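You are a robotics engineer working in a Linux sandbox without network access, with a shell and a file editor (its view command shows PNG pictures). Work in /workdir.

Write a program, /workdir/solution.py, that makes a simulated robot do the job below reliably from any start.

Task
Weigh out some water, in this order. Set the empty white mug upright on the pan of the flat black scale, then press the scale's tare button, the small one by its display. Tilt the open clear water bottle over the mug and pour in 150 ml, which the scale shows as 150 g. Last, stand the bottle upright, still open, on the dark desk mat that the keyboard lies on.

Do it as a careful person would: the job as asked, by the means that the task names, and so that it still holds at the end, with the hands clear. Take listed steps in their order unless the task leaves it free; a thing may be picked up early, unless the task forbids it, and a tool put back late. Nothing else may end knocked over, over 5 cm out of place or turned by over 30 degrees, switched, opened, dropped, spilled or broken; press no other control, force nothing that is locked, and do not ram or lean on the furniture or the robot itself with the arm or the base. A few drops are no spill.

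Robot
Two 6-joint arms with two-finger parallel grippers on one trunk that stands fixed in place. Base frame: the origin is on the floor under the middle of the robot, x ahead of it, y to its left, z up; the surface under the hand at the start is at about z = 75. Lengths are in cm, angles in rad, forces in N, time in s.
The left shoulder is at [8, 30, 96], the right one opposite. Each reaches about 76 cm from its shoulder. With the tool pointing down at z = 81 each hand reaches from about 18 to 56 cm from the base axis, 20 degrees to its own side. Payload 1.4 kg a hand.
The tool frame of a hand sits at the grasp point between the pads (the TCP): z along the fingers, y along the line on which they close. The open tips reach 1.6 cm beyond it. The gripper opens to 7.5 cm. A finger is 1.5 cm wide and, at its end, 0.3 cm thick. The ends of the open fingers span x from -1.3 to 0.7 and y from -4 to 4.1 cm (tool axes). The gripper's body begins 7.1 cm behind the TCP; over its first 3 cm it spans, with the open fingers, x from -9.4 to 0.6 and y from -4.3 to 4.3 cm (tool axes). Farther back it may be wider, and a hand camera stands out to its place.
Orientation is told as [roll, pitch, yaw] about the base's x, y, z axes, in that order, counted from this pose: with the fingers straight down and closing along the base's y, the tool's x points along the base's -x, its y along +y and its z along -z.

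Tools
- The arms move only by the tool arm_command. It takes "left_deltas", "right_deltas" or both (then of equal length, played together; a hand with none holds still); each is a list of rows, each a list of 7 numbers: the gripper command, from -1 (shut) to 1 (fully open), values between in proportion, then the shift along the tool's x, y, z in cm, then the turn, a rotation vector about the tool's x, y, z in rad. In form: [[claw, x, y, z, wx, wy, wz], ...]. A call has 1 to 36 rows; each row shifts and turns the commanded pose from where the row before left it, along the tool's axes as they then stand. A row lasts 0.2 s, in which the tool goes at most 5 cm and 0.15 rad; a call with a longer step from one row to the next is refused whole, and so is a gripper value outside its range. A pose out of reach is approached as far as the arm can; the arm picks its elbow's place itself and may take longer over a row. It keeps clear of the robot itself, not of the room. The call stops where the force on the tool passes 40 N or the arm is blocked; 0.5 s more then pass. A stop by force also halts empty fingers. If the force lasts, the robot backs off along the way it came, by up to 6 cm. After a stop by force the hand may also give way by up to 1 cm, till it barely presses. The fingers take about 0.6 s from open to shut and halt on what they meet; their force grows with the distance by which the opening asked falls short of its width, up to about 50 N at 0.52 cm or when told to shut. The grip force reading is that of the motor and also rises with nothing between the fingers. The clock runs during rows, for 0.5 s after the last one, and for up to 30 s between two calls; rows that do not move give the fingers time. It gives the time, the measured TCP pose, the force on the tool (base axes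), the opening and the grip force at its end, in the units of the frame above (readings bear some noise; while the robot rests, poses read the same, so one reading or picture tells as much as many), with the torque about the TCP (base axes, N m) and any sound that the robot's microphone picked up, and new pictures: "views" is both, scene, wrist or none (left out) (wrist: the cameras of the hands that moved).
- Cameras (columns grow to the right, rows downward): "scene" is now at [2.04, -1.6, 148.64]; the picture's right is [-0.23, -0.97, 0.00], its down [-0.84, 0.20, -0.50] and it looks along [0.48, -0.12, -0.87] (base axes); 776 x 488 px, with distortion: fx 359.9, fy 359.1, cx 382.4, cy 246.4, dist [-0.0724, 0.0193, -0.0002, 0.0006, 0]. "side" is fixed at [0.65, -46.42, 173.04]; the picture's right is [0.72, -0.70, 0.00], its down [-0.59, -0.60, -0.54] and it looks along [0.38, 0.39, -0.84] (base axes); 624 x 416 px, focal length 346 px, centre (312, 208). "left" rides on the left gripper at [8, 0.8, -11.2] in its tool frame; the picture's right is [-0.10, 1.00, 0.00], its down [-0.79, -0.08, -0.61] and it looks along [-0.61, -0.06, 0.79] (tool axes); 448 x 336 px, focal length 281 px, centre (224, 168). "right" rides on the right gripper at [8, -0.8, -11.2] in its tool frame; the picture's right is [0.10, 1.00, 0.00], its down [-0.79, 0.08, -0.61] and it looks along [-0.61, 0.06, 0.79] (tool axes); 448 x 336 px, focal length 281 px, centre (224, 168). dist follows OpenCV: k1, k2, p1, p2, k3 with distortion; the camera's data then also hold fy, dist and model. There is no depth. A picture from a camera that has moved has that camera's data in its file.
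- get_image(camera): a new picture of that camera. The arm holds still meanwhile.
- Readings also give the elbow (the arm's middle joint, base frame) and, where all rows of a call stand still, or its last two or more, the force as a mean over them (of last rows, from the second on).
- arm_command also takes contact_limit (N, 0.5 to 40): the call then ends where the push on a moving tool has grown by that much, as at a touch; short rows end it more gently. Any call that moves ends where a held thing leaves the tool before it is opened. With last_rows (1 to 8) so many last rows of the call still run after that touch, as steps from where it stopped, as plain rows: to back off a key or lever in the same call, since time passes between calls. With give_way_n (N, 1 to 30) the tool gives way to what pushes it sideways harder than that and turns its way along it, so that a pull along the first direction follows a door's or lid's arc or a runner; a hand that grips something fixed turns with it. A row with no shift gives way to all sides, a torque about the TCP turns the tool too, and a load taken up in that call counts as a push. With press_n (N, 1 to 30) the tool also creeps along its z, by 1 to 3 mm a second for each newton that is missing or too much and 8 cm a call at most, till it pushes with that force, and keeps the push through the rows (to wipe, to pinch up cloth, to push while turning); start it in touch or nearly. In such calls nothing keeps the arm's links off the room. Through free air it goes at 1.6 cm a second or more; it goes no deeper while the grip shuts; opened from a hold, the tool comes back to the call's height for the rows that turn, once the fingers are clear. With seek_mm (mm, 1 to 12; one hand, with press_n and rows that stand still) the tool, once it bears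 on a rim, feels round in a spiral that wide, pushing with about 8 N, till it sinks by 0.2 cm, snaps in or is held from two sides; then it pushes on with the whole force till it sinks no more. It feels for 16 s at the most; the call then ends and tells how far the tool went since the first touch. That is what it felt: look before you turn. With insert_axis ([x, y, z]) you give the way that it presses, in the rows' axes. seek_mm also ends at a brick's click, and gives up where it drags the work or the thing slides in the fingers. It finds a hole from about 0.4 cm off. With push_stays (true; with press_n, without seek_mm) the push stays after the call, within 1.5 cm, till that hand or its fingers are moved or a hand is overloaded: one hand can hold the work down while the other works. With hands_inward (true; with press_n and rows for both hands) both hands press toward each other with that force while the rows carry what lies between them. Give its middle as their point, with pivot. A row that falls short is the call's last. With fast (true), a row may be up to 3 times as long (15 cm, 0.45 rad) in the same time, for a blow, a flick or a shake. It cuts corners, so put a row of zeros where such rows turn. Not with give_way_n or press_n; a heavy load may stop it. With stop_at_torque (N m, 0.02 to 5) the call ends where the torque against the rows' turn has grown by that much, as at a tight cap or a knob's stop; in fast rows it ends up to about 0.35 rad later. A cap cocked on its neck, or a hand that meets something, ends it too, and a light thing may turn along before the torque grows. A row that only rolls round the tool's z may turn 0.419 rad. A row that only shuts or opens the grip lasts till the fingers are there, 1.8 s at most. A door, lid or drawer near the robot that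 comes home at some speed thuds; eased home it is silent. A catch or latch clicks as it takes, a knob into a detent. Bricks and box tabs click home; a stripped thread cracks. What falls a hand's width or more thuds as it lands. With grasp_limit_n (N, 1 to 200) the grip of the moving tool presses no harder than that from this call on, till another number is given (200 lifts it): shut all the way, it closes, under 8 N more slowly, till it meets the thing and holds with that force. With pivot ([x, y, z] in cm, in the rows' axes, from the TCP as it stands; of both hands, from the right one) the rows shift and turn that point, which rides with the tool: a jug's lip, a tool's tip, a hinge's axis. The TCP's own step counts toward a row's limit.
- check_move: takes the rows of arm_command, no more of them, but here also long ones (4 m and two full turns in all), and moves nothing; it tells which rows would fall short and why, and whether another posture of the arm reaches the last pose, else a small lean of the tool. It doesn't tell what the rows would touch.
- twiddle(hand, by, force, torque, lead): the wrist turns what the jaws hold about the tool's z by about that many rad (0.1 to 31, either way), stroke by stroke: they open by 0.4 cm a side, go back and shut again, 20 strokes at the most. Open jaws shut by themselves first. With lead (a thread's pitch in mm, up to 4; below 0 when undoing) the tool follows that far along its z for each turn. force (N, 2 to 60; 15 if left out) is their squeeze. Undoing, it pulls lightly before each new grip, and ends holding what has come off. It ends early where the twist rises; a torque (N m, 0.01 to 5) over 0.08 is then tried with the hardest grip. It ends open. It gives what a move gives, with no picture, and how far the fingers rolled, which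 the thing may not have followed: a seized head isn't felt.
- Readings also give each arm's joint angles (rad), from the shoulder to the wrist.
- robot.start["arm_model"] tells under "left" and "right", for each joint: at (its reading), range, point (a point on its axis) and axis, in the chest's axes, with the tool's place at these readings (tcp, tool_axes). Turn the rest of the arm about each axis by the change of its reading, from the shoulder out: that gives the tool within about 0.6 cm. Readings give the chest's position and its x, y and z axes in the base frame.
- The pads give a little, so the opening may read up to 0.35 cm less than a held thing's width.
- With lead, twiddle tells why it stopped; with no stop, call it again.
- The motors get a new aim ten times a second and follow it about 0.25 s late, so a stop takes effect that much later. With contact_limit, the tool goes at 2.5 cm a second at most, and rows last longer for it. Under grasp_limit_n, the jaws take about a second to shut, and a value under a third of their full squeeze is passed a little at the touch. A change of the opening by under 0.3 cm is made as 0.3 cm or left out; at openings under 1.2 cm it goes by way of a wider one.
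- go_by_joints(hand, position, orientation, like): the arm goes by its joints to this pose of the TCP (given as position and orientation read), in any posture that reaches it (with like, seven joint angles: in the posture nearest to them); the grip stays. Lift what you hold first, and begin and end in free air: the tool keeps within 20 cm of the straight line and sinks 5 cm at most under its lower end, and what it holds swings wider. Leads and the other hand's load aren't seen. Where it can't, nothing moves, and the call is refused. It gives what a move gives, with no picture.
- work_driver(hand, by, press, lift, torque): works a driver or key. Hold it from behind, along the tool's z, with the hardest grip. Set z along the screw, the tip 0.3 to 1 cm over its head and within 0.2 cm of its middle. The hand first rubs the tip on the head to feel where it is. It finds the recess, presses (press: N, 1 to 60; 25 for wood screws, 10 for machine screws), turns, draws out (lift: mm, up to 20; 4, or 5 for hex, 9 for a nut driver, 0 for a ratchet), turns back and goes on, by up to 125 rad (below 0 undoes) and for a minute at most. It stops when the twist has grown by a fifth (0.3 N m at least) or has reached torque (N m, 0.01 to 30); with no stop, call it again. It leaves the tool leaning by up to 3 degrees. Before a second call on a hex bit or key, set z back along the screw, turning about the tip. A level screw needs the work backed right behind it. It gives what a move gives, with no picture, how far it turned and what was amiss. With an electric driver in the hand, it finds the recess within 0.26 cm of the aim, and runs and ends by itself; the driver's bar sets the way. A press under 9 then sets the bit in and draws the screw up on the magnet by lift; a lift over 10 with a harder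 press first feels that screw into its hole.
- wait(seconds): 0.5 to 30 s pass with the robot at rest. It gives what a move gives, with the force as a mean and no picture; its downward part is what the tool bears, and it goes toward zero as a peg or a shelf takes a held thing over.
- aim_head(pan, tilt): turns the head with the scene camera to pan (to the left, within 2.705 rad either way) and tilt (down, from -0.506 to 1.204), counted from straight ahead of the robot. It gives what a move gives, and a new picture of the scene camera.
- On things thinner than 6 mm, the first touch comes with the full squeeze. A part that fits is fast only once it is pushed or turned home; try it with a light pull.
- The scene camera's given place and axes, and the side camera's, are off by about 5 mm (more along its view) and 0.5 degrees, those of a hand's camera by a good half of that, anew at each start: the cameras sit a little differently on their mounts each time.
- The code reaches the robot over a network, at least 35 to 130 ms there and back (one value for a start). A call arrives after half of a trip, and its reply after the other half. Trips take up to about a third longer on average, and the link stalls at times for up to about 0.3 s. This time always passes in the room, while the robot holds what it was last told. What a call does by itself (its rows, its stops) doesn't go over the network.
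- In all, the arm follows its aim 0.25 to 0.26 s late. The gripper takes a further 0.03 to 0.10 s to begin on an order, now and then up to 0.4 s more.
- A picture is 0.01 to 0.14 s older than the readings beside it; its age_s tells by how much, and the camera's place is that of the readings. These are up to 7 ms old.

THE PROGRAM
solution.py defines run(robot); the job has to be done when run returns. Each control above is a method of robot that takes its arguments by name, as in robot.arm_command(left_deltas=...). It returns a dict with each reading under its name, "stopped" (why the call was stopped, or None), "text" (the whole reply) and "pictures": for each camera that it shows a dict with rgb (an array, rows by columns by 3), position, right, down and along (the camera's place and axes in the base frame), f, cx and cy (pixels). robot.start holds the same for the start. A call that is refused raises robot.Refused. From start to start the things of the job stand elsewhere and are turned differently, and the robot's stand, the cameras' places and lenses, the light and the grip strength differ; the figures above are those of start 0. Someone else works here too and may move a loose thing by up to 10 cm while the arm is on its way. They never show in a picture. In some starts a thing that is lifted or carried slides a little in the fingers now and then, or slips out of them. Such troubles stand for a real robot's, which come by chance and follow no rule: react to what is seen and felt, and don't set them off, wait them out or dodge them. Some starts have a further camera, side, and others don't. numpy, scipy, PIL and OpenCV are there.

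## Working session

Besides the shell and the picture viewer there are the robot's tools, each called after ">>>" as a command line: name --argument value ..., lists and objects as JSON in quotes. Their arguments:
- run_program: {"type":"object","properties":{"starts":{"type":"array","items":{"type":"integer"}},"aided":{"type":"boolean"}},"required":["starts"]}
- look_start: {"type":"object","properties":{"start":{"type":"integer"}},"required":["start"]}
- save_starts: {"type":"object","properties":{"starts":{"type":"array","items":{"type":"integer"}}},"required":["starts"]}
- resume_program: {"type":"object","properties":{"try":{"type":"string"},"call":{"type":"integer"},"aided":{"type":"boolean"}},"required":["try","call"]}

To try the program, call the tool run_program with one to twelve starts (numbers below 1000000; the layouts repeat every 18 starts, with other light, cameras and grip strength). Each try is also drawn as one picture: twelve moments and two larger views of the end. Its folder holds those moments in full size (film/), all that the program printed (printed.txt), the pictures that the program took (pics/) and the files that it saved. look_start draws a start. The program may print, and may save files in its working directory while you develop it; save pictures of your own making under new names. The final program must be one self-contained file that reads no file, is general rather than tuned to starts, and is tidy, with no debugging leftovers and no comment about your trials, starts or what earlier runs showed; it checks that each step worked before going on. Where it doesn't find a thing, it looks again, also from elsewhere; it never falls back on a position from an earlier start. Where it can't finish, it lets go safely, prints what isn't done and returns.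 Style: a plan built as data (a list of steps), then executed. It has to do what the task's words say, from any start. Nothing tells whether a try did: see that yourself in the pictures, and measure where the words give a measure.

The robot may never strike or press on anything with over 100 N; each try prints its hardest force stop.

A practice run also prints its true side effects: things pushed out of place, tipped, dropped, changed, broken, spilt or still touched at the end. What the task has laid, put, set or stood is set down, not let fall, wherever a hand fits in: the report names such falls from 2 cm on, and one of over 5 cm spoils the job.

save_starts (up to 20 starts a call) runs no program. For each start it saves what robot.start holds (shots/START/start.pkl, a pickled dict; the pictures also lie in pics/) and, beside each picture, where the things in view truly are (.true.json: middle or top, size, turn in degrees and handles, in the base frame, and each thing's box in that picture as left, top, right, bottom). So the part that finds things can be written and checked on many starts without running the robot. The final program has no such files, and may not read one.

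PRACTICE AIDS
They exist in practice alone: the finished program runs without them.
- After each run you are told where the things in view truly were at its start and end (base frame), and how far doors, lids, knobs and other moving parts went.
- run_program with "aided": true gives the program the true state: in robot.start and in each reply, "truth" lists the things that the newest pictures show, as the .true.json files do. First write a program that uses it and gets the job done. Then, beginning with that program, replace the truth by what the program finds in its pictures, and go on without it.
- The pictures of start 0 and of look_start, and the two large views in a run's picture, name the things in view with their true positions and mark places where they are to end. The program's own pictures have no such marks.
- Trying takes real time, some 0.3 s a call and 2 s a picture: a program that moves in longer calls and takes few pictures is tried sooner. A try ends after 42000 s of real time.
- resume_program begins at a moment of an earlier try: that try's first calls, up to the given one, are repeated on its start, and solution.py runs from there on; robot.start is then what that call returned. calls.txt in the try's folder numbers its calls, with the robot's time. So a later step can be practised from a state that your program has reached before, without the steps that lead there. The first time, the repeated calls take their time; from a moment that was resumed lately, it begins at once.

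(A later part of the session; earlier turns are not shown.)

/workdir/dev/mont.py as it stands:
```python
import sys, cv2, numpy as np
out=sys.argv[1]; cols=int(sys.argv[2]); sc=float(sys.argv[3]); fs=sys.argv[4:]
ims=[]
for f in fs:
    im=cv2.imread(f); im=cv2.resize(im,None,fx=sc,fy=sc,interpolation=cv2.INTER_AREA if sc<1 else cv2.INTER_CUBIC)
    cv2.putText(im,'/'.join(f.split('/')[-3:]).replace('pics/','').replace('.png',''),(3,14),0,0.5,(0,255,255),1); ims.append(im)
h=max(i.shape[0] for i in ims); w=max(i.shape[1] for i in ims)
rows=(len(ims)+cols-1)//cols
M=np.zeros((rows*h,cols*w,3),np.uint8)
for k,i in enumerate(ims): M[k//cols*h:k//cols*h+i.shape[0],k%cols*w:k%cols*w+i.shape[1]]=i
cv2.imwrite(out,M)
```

View /workdir/dev/m1.png

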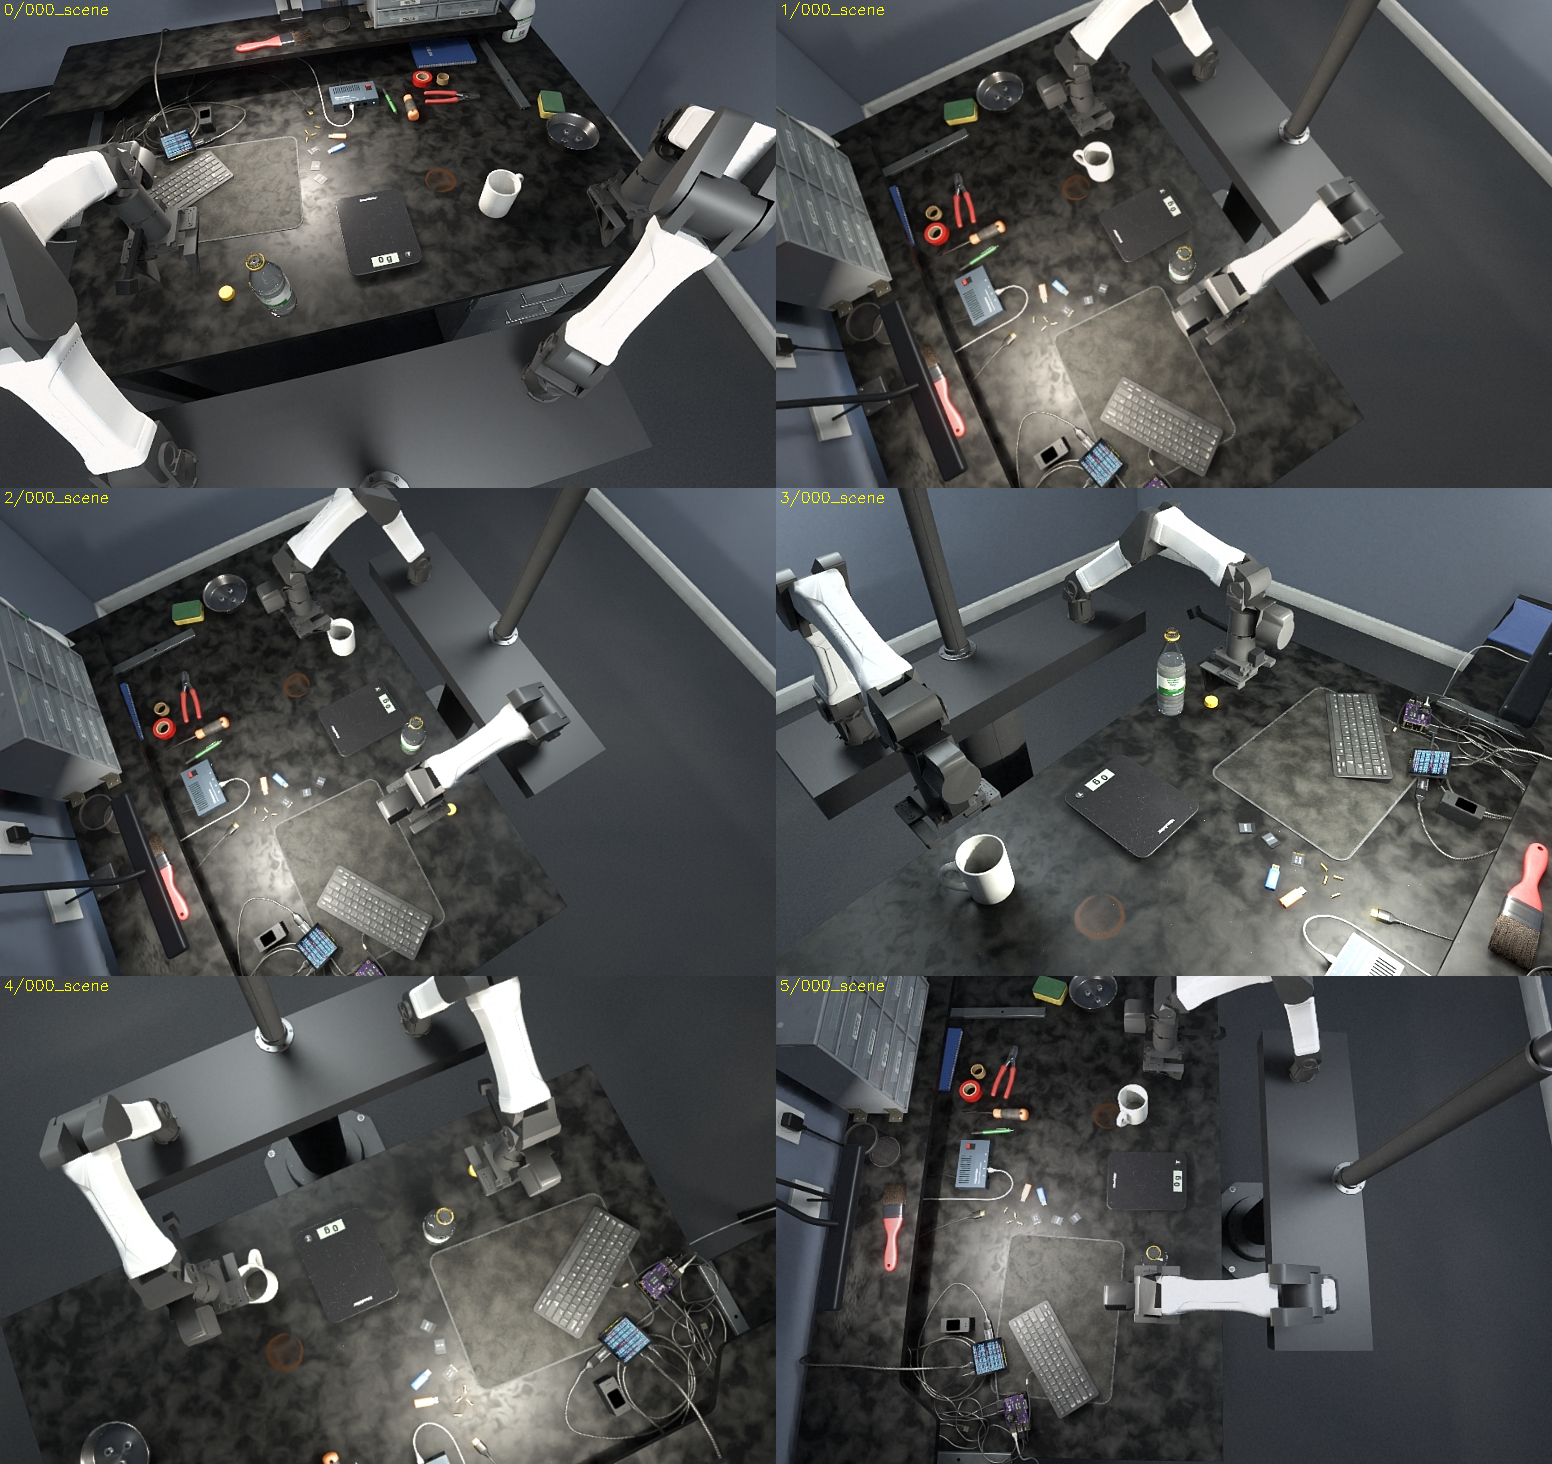

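View /workdir/dev/m2.png

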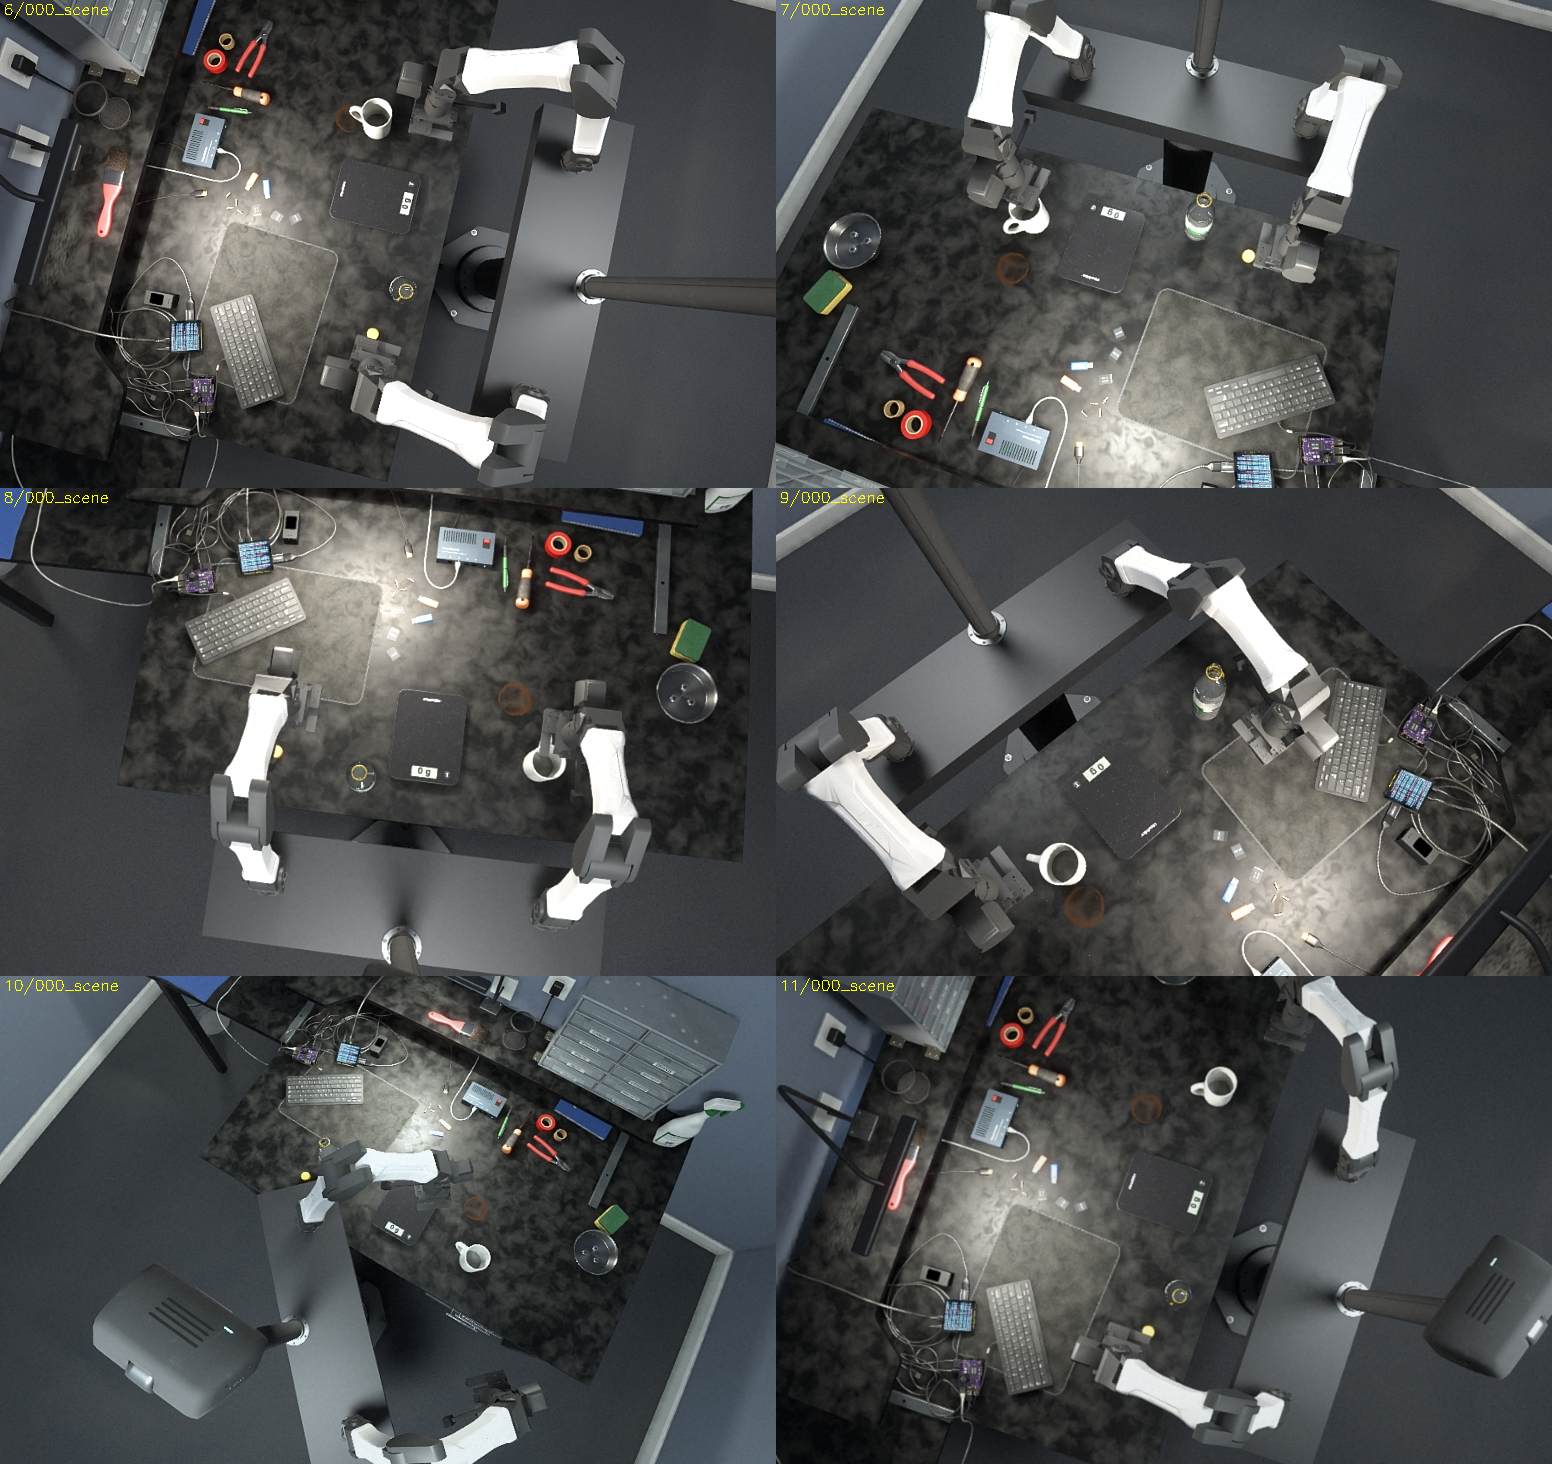

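View /workdir/dev/m3.png

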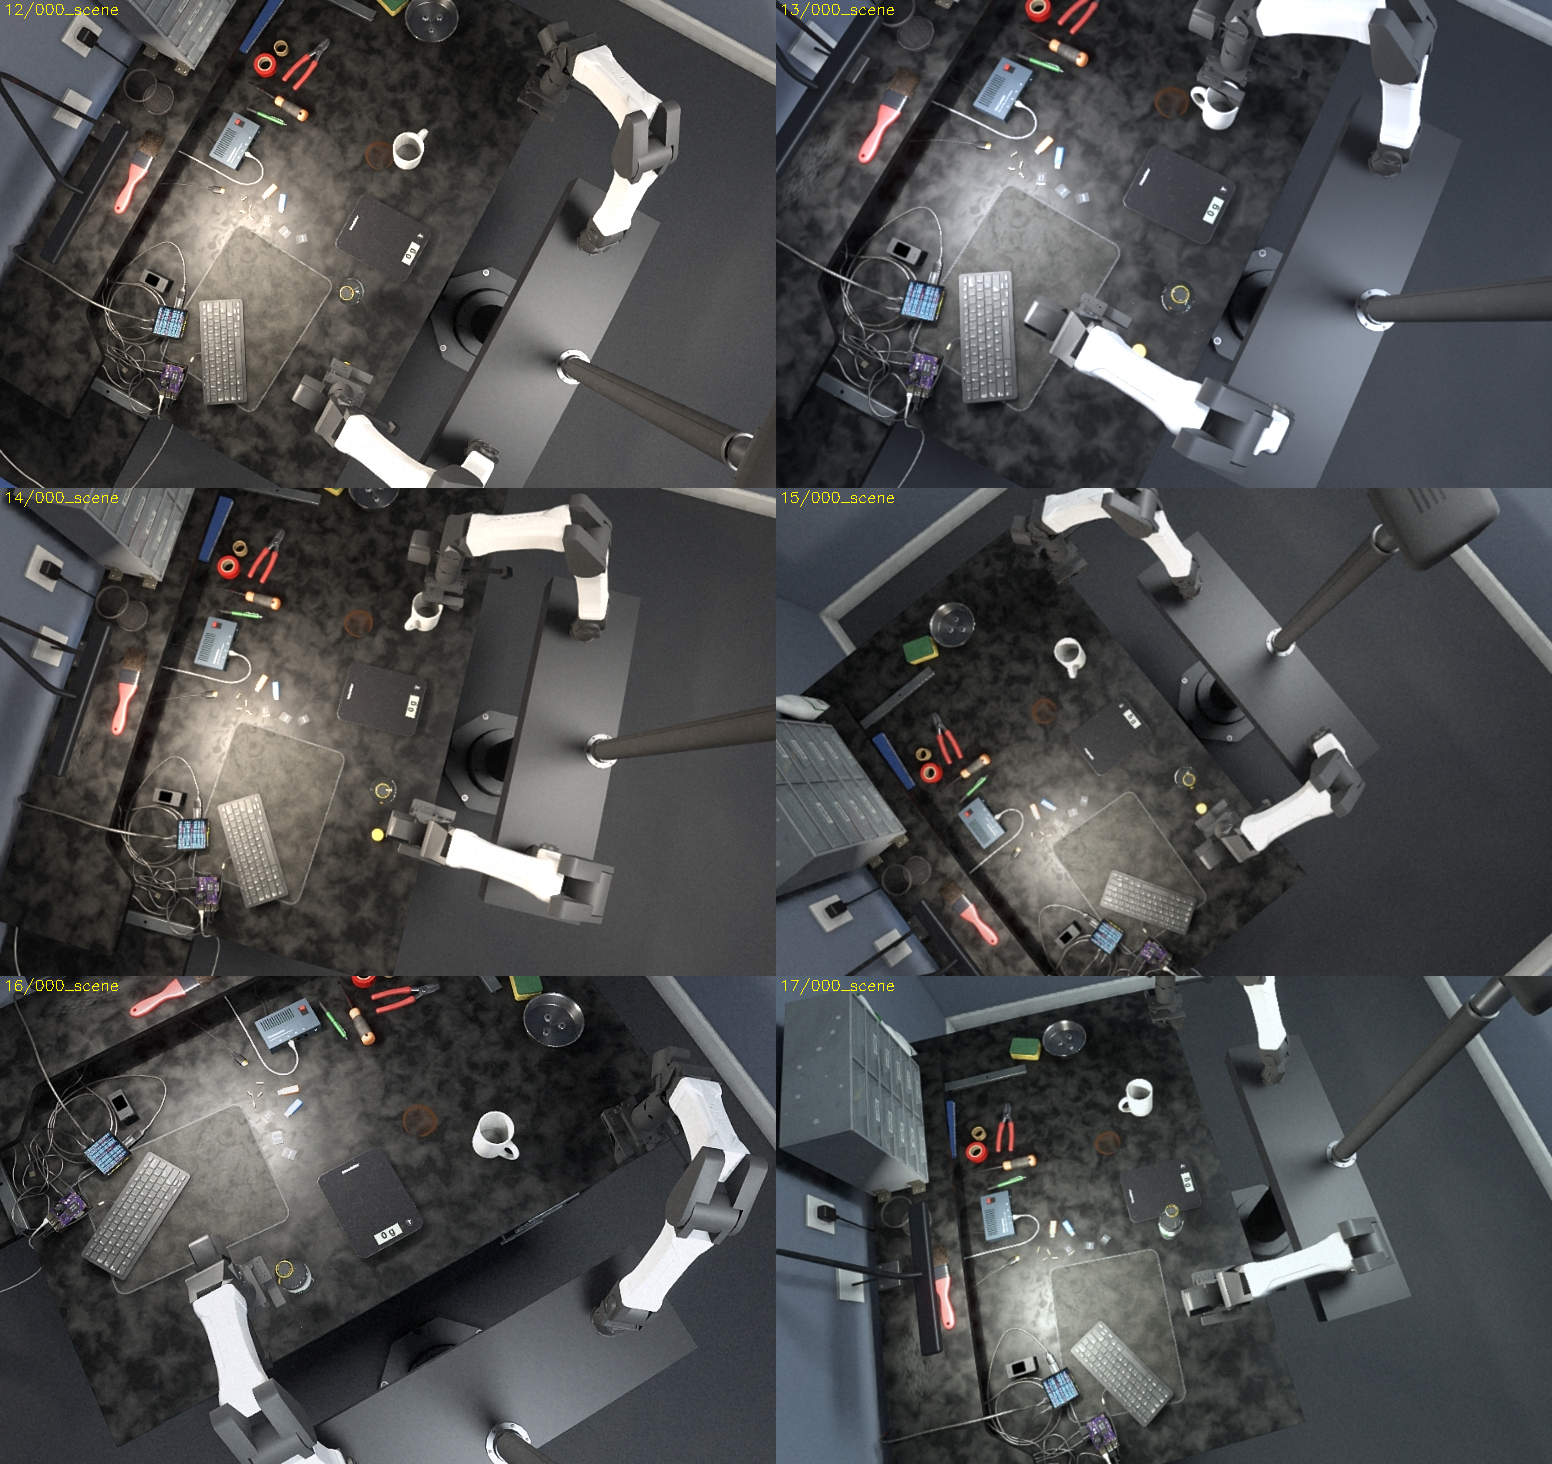

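```bash
cd /workdir; cat > dev/summ.py <<'E'
import pickle, json, glob, sys
import numpy as np
for s in map(int,sys.argv[1:]):
    st=pickle.load(open(f'shots/{s}/start.pkl','rb'))
    th={}
    for f in glob.glob(f'shots/{s}/pics/*.true.json'):
        for t in json.load(open(f))['things']:
            th[t['name']]=t
    p=st['pictures']
    print('==',s, 'L',st['left_position'],'R',st['right_position'],'head',st.get('head pan, tilt'),'scene',p['scene']['position'],p['scene']['f'],'side',p['side']['position'] if 'side' in p else None)
    g=lambda n,k='centre': th.get(n,{}).get(k)
    print('   mug',g('mug'),g('mug','yaw'),g('mug','size'),'pan',g('parts scale pan','top'),g('parts scale pan','yaw'),'btn',g('parts scale tare button'),'bot',g('water bottle'),g('water bottle','size'),'lid',g('lid'),'mat',g('desk mat'),g('desk mat','yaw'))
E
python3 dev/summ.py $(seq 0 17); python3 -c "
import pickle
s=pickle.load(open('shots/10/start.pkl','rb'))
print(s['text'])
for c,p in s['pictures'].items(): print(c,{a:(b if a!='rgb' else b.shape) for a,b in p.items()})
"
```

```text
== 0 L [39.82, 29.83, 88.57] R [26.91, -58.82, 88.33] head [-0.236, 1.049] scene [  2.04  -1.6  148.64] 359.9 side [  0.65 -46.42 173.04]
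   mug [49.5, -43.3, 79.7] -69.0 [11.6, 7.8, 9.5] pan [49.8, -11.0, 76.8] -90.0 btn [39.4, -16.5, 76.9] bot [34.9, 13.0, 85.6] [6.4, 6.4, 21.3] lid [40.0, 25.0, 75.6] mat [70.9, 26.5, 75.1] -93.0
== 1 L [39.68, 30.07, 88.48] R [39.75, -29.99, 88.42] head None scene [ 60.09  37.14 181.93] 401.5 side [-20.01 121.02 116.17]
   mug [47.3, -23.6, 79.7] -47.0 [11.6, 7.8, 9.5] pan [44.8, -1.0, 76.8] -90.0 btn [34.4, -6.5, 76.9] bot [42.4, 16.8, 85.6] [6.4, 6.4, 21.3] lid [35.0, 35.0, 75.6] mat [65.9, 36.5, 75.1] -93.0
== 2 L [39.74, 29.91, 88.49] R [39.75, -29.95, 88.42] head None scene [ 57.96  38.52 187.08] 396.7 side [117.21  55.17 146.  ]
   mug [36.2, -27.8, 79.7] -82.0 [11.6, 7.8, 9.5] pan [44.8, -1.0, 76.8] -90.0 btn [34.4, -6.5, 76.9] bot [34.7, 13.6, 85.6] [6.4, 6.4, 21.3] lid [35.0, 35.0, 75.6] mat [65.9, 36.5, 75.1] -93.0
== 3 L [49.72, 30.34, 87.45] R [39.61, -30.01, 88.46] head None scene [101.51 -47.09 155.69] 531.8 side [101.57 102.   176.02]
   mug [46.4, -31.2, 79.7] -120.0 [11.6, 7.8, 9.5] pan [54.8, -1.0, 76.8] -90.0 btn [44.4, -6.5, 76.9] bot [38.9, 27.2, 85.6] [6.4, 6.4, 21.3] lid [45.0, 35.0, 75.6] mat [75.9, 36.5, 75.1] -93.0
== 4 L [39.76, 30.28, 88.56] R [39.7, -30.07, 88.43] head None scene [ 61.03  -1.98 185.53] 491.3 side [-40.93 -93.9  187.35]
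   mug [42.8, -24.7, 79.7] 158.0 [11.6, 7.8, 9.5] pan [49.8, -6.0, 76.8] -90.0 btn [39.4, -11.5, 76.9] bot [49.4, 15.1, 85.6] [6.4, 6.4, 21.3] lid [40.0, 30.0, 75.6] mat [70.9, 31.5, 75.1] -93.0
== 5 L [39.94, 30.07, 88.6] R [39.71, -30.26, 88.44] head None scene [ 45.07  30.84 184.08] 397.9 side [113.9   10.44 161.37]
   mug [53.1, -20.6, 79.7] 57.0 [11.6, 7.8, 9.5] pan [49.8, -1.0, 76.8] -90.0 btn [39.4, -6.5, 76.9] bot [45.5, 21.2, 85.6] [6.4, 6.4, 21.3] lid [40.0, 35.0, 75.6] mat [70.9, 36.5, 75.1] -93.0
== 6 L [39.66, 29.73, 88.46] R [39.39, -30.29, 88.41] head None scene [ 46.34   9.21 183.09] 400.8 side [-36.04 -65.42 141.17]
   mug [59.1, -30.7, 79.7] -4.0 [11.6, 7.8, 9.5] pan [54.8, -11.0, 76.8] -90.0 btn [44.4, -16.5, 76.9] bot [40.4, 11.4, 85.6] [6.4, 6.4, 21.3] lid [45.0, 25.0, 75.6] mat [75.9, 26.5, 75.1] -93.0
== 7 L [39.91, 30.07, 89.21] R [39.83, -30.3, 88.44] head None scene [ 75.79  11.76 180.74] 439.7 side [122.09  62.52 180.36]
   mug [47.9, -31.2, 79.7] -32.0 [11.6, 7.8, 9.5] pan [49.8, -11.0, 76.8] -90.0 btn [39.4, -16.5, 76.9] bot [37.1, 10.6, 85.6] [6.4, 6.4, 21.3] lid [40.0, 25.0, 75.6] mat [70.9, 26.5, 75.1] -93.0
== 8 L [39.37, 29.93, 88.78] R [39.75, -29.95, 88.46] head None scene [ 20.49   6.91 222.18] 613.6 side [110.53  56.01 149.14]
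   mug [41.2, -28.3, 79.7] 0.0 [11.6, 7.8, 9.5] pan [44.8, -1.0, 76.8] -90.0 btn [34.4, -6.5, 76.9] bot [30.9, 13.4, 85.6] [6.4, 6.4, 21.3] lid [35.0, 35.0, 75.6] mat [65.9, 36.5, 75.1] -93.0
== 9 L [49.65, 29.73, 85.66] R [39.73, -30.2, 88.43] head None scene [ 64.11  -8.69 181.08] 492.4 side [  -1.9  -100.93  119.32]
   mug [45.2, -19.9, 79.7] -142.0 [11.6, 7.8, 9.5] pan [44.8, -1.0, 76.8] -90.0 btn [34.4, -6.5, 76.9] bot [39.3, 27.1, 85.6] [6.4, 6.4, 21.3] lid [35.0, 35.0, 75.6] mat [65.9, 36.5, 75.1] -93.0
== 10 L [39.67, 29.95, 88.52] R [39.64, -30.28, 88.41] head None scene [ 21.9    0.51 197.75] 372.2 side [124.24  40.58 153.97]
   mug [52.9, 8.7, 79.7] 123.0 [11.6, 7.8, 9.5] pan [39.5, 31.0, 76.8] -45.0 btn [36.0, 19.7, 76.9] bot [17.0, 51.0, 85.6] [6.4, 6.4, 21.3] lid [7.1, 49.5, 75.6] mat [27.8, 72.4, 75.1] -48.0
== 11 L [39.84, 29.85, 88.6] R [26.85, -58.82, 88.24] head None scene [ 42.13   7.62 230.14] 586.7 side [ 72.03 -77.41 162.07]
   mug [44.9, -40.7, 79.7] 25.0 [11.6, 7.8, 9.5] pan [49.8, -11.0, 76.8] -90.0 btn [39.4, -16.5, 76.9] bot [36.2, 12.8, 85.6] [6.4, 6.4, 21.3] lid [40.0, 25.0, 75.6] mat [70.9, 26.5, 75.1] -93.0
== 12 L [39.36, 30.02, 88.86] R [30.55, -55.75, 88.71] head None scene [ 47.17   2.33 197.71] 449.3 side [ 97.15 -74.99 155.13]
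   mug [57.9, -31.2, 79.7] -103.0 [11.6, 7.8, 9.5] pan [54.8, -6.0, 76.8] -90.0 btn [44.4, -11.5, 76.9] bot [53.4, 10.3, 85.6] [6.4, 6.4, 21.3] lid [45.0, 30.0, 75.6] mat [75.9, 31.5, 75.1] -93.0
== 13 L [39.69, 30.16, 88.51] R [39.74, -30.25, 88.45] head None scene [ 34.07  22.73 183.17] 474.5 side [ 84.18  52.58 164.92]
   mug [45.4, -28.2, 79.7] 1.0 [11.6, 7.8, 9.5] pan [44.8, -6.0, 76.8] -90.0 btn [34.4, -11.5, 76.9] bot [32.9, 16.0, 85.6] [6.4, 6.4, 21.3] lid [35.0, 30.0, 75.6] mat [65.9, 31.5, 75.1] -93.0
== 14 L [30.45, 29.81, 88.48] R [39.82, -30.29, 88.47] head None scene [ 46.47  21.83 190.62] 425.1 side [101.2   73.17 156.91]
   mug [48.1, -25.6, 79.7] 55.0 [11.6, 7.8, 9.5] pan [54.8, -1.0, 76.8] -90.0 btn [44.4, -6.5, 76.9] bot [46.6, 23.0, 85.6] [6.4, 6.4, 21.3] lid [45.0, 35.0, 75.6] mat [75.9, 36.5, 75.1] -93.0
== 15 L [39.67, 29.9, 88.5] R [27.59, -57.79, 88.74] head None scene [ 45.71   4.84 197.36] 379.7 side [120.47  -1.04 175.87]
   mug [47.7, -37.2, 79.7] 58.0 [11.6, 7.8, 9.5] pan [54.8, -11.0, 76.8] -90.0 btn [44.4, -16.5, 76.9] bot [42.9, 13.7, 85.6] [6.4, 6.4, 21.3] lid [45.0, 25.0, 75.6] mat [75.9, 26.5, 75.1] -93.0
== 16 L [39.77, 29.91, 88.57] R [31.94, -54.4, 88.73] head None scene [ 24.47  11.29 193.87] 539.6 side [ 89.34 -79.28 151.93]
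   mug [50.6, -32.8, 79.7] -166.0 [11.6, 7.8, 9.5] pan [54.8, -1.0, 76.8] -90.0 btn [44.4, -6.5, 76.9] bot [44.9, 21.1, 85.6] [6.4, 6.4, 21.3] lid [45.0, 35.0, 75.6] mat [75.9, 36.5, 75.1] -93.0
== 17 L [39.38, 30.04, 88.84] R [28.76, -57.28, 88.88] head None scene [ 58.41  36.12 190.34] 399.7 side [ 54.14 -80.34 161.64]
   mug [48.4, -35.9, 79.7] 17.0 [11.6, 7.8, 9.5] pan [49.8, -6.0, 76.8] -90.0 btn [39.4, -11.5, 76.9] bot [48.4, 7.1, 85.6] [6.4, 6.4, 21.3] lid [40.0, 30.0, 75.6] mat [70.9, 31.5, 75.1] -93.0
time_s: 0.0
left_position: [39.67, 29.95, 88.52]
left_orientation: [0.009, 0.0, -0.01]
left_wrist_force: [0.3, 0.1, 0.6]
left_wrist_torque: [-0.02, 0.01, -0.03]
left_gripper_width: 7.5
left_grasp_force: 0.1
left_joint angles: [0.005, 0.466, 0.0, 1.627, 1.049, 1.58, -0.005]
left_elbow: [19.9, 29.91, 119.59]
right_position: [39.64, -30.28, 88.41]
right_orientation: [-0.007, 0.004, 0.0]
right_wrist_force: [-0.5, 0.3, -0.1]
right_wrist_torque: [0.0, -0.01, 0.0]
right_gripper_width: 7.5
right_grasp_force: 0.0
right_joint angles: [-0.003, 0.468, 0.0, 1.628, 1.047, 1.578, -0.005]
right_elbow: [19.89, -30.11, 119.59]
chest position: [-0.01, 0.01, 96.0]
chest axes: [[1.0, 0.0, 0.0], [0.0, 1.0, 0.0], [0.0, 0.0, 1.0]]
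scene {'position': array([ 21.9 ,   0.51, 197.75]), 'right': array([ 0.9708, -0.2397,  0.    ]), 'down': array([-0.2336, -0.9461, -0.2245]), 'along': array([ 0.0538,  0.218 , -0.9745]), 'f': 372.2, 'cx': 382.4, 'cy': 246.4, 'fy': 371.4, 'dist': array([-0.0724,  0.0193, -0.0002,  0.0006,  0.    ]), 'model': 'radial', 'age_s': 0.086, 'rgb': (488, 776, 3)}
right {'position': array([ 31.63, -31.02,  99.61]), 'right': array([-0.0982,  0.9952, -0.0062]), 'down': array([0.7891, 0.0816, 0.6088]), 'along': array([ 0.6063,  0.0549, -0.7933]), 'f': 281.2, 'cx': 224.0, 'cy': 168.0, 'age_s': 0.041, 'rgb': (336, 448, 3)}
left {'position': array([31.7 , 30.72, 99.69]), 'right': array([0.1074, 0.9942, 0.0088]), 'down': array([ 0.7868, -0.0905,  0.6105]), 'along': array([ 0.6078, -0.0586, -0.7919]), 'f': 281.2, 'cx': 224.0, 'cy': 168.0, 'age_s': 0.024, 'rgb': (336, 448, 3)}
side {'position': array([124.24,  40.58, 153.97]), 'right': array([-0.0868,  0.9962,  0.    ]), 'down': array([ 0.5793,  0.0505, -0.8135]), 'along': array([-0.8105, -0.0706, -0.5815]), 'f': 571.5, 'cx': 312.0, 'cy': 208.0, 'age_s': 0.106, 'rgb': (416, 624, 3)}
```

>>> look_start --start 10

```text
time_s: 0.0
left_position: [39.67, 29.95, 88.52]
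left_orientation: [0.009, 0.0, -0.01]
left_wrist_force: [0.3, 0.1, 0.6]
left_wrist_torque: [-0.02, 0.01, -0.03]
left_gripper_width: 7.5
left_grasp_force: 0.1
left_joint angles: [0.005, 0.466, 0.0, 1.627, 1.049, 1.58, -0.005]
left_elbow: [19.9, 29.91, 119.59]
right_position: [39.64, -30.28, 88.41]
right_orientation: [-0.007, 0.004, 0.0]
right_wrist_force: [-0.5, 0.3, -0.1]
right_wrist_torque: [0.0, -0.01, 0.0]
right_gripper_width: 7.5
right_grasp_force: 0.0
right_joint angles: [-0.003, 0.468, 0.0, 1.628, 1.047, 1.578, -0.005]
right_elbow: [19.89, -30.11, 119.59]
chest position: [-0.01, 0.01, 96.0]
chest axes: [[1.0, 0.0, 0.0], [0.0, 1.0, 0.0], [0.0, 0.0, 1.0]]
pictures: runs/002_start10/pics/000_scene.png, runs/002_start10/pics/000_right.png, runs/002_start10/pics/000_left.png, runs/002_start10/pics/000_side.png
```

View /workdir/runs/002_start10/pics/000_scene.png

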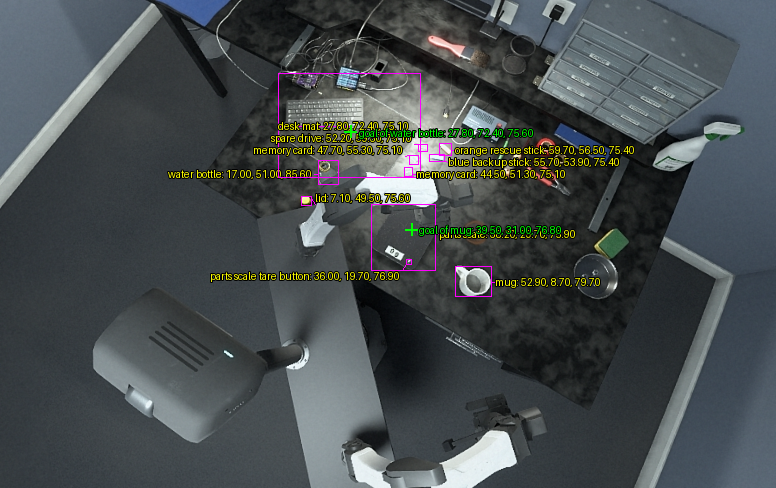

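```bash
cd /workdir; python3 dev/mont.py dev/m1.png 3 0.9 shots/{0,1,2,3,4,5,6,7,8}/pics/000_side.png
python3 dev/mont.py dev/m2.png 3 0.9 shots/{9,10,11,12,13,14,15,16,17}/pics/000_side.png
```

```text
(no output)
```

View /workdir/dev/m1.png

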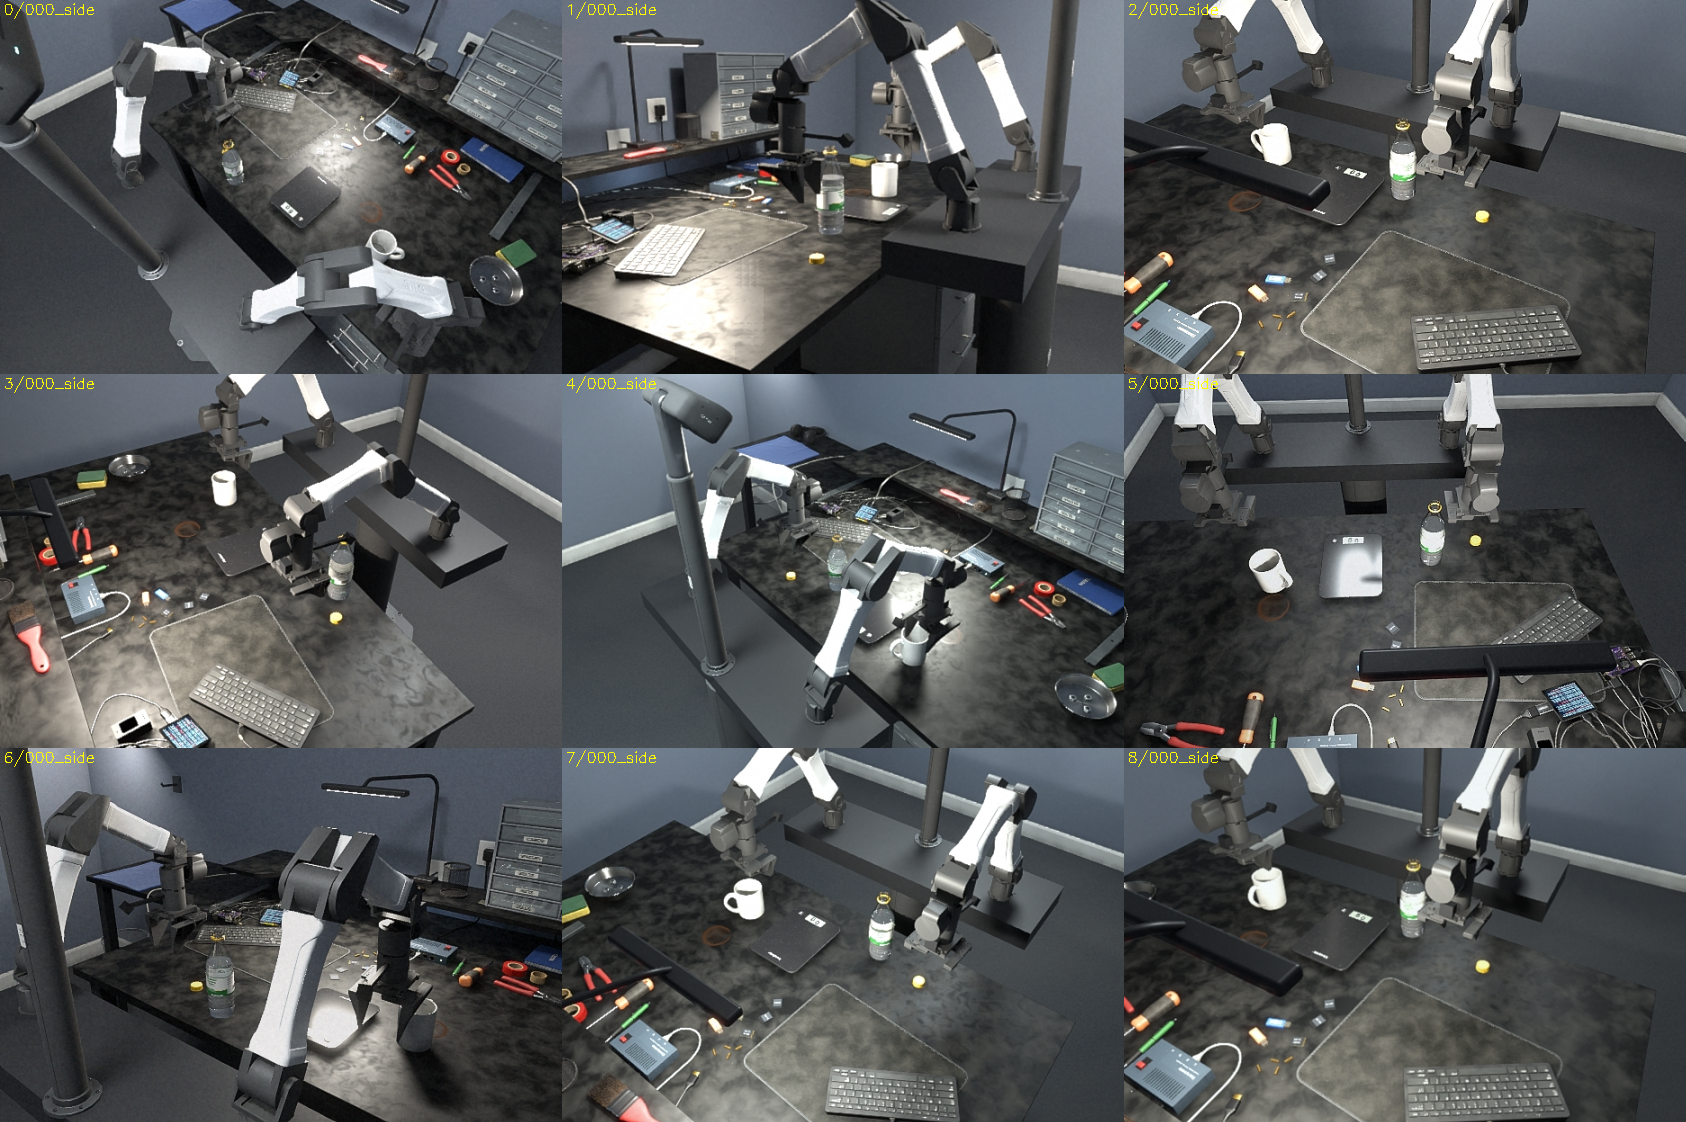

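View /workdir/dev/m2.png

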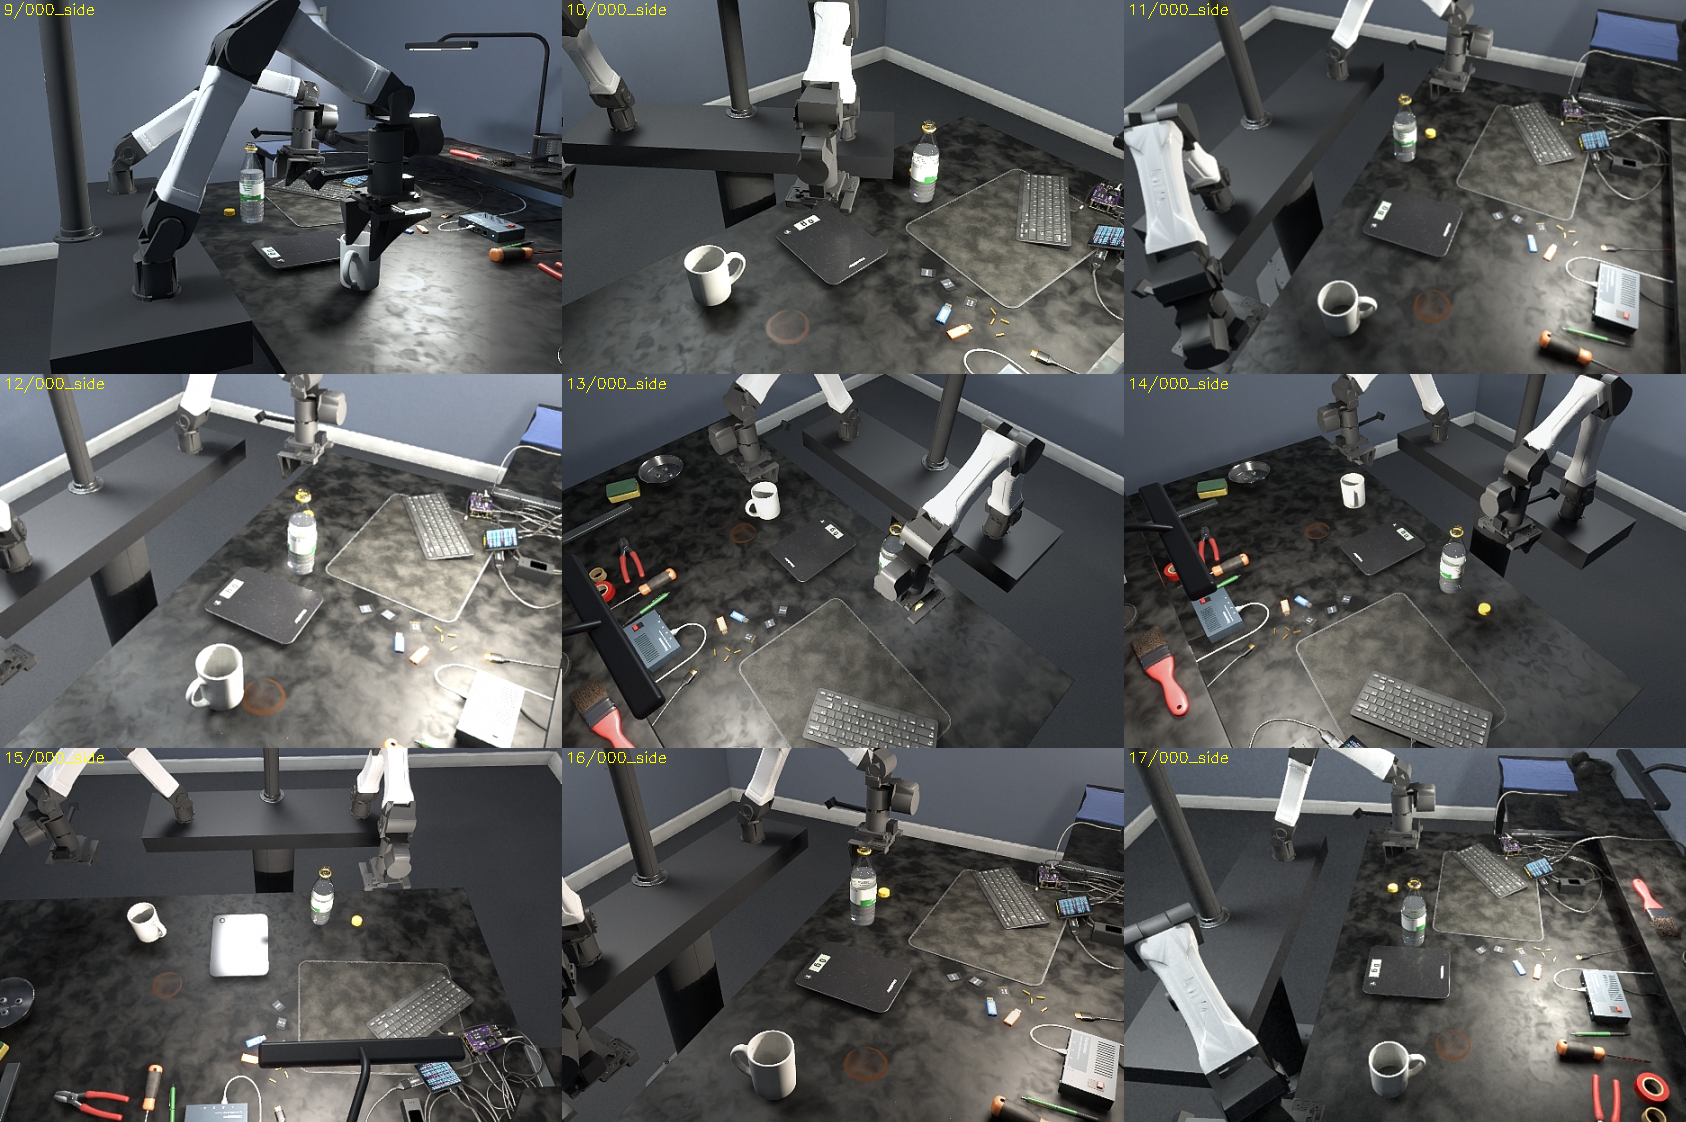

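>>> save_starts --starts '[18,19,20,21,22,23,24,25,26,27,28,29,30,31,32,33,34,35]'

```text
shots/18: start.pkl, pics/000_scene.true.json, pics/000_right.true.json, pics/000_left.true.json, pics/000_side.true.json
shots/19: start.pkl, pics/000_scene.true.json, pics/000_right.true.json, pics/000_left.true.json, pics/000_side.true.json
shots/20: start.pkl, pics/000_scene.true.json, pics/000_right.true.json, pics/000_left.true.json, pics/000_side.true.json
shots/21: start.pkl, pics/000_scene.true.json, pics/000_right.true.json, pics/000_left.true.json, pics/000_side.true.json
shots/22: start.pkl, pics/000_scene.true.json, pics/000_right.true.json, pics/000_left.true.json, pics/000_side.true.json
shots/23: start.pkl, pics/000_scene.true.json, pics/000_right.true.json, pics/000_left.true.json, pics/000_side.true.json
shots/24: start.pkl, pics/000_scene.true.json, pics/000_right.true.json, pics/000_left.true.json, pics/000_side.true.json
shots/25: start.pkl, pics/000_scene.true.json, pics/000_right.true.json, pics/000_left.true.json, pics/000_side.true.json
shots/26: start.pkl, pics/000_scene.true.json, pics/000_right.true.json, pics/000_left.true.json, pics/000_side.true.json
shots/27: start.pkl, pics/000_scene.true.json, pics/000_right.true.json, pics/000_left.true.json, pics/000_side.true.json
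shots/28: start.pkl, pics/000_scene.true.json, pics/000_right.true.json, pics/000_left.true.json, pics/000_side.true.json
shots/29: start.pkl, pics/000_scene.true.json, pics/000_right.true.json, pics/000_left.true.json, pics/000_side.true.json
shots/30: start.pkl, pics/000_scene.true.json, pics/000_right.true.json, pics/000_left.true.json, pics/000_side.true.json
shots/31: start.pkl, pics/000_scene.true.json, pics/000_right.true.json, pics/000_left.true.json, pics/000_side.true.json
shots/32: start.pkl, pics/000_scene.true.json, pics/000_right.true.json, pics/000_left.true.json, pics/000_side.true.json
shots/33: start.pkl, pics/000_scene.true.json, pics/000_right.true.json, pics/000_left.true.json, pics/000_side.true.json
shots/34: start.pkl, pics/000_scene.true.json, pics/000_right.true.json, pics/000_left.true.json, pics/000_side.true.json
shots/35: start.pkl, pics/000_scene.true.json, pics/000_right.true.json, pics/000_left.true.json, pics/000_side.true.json
```

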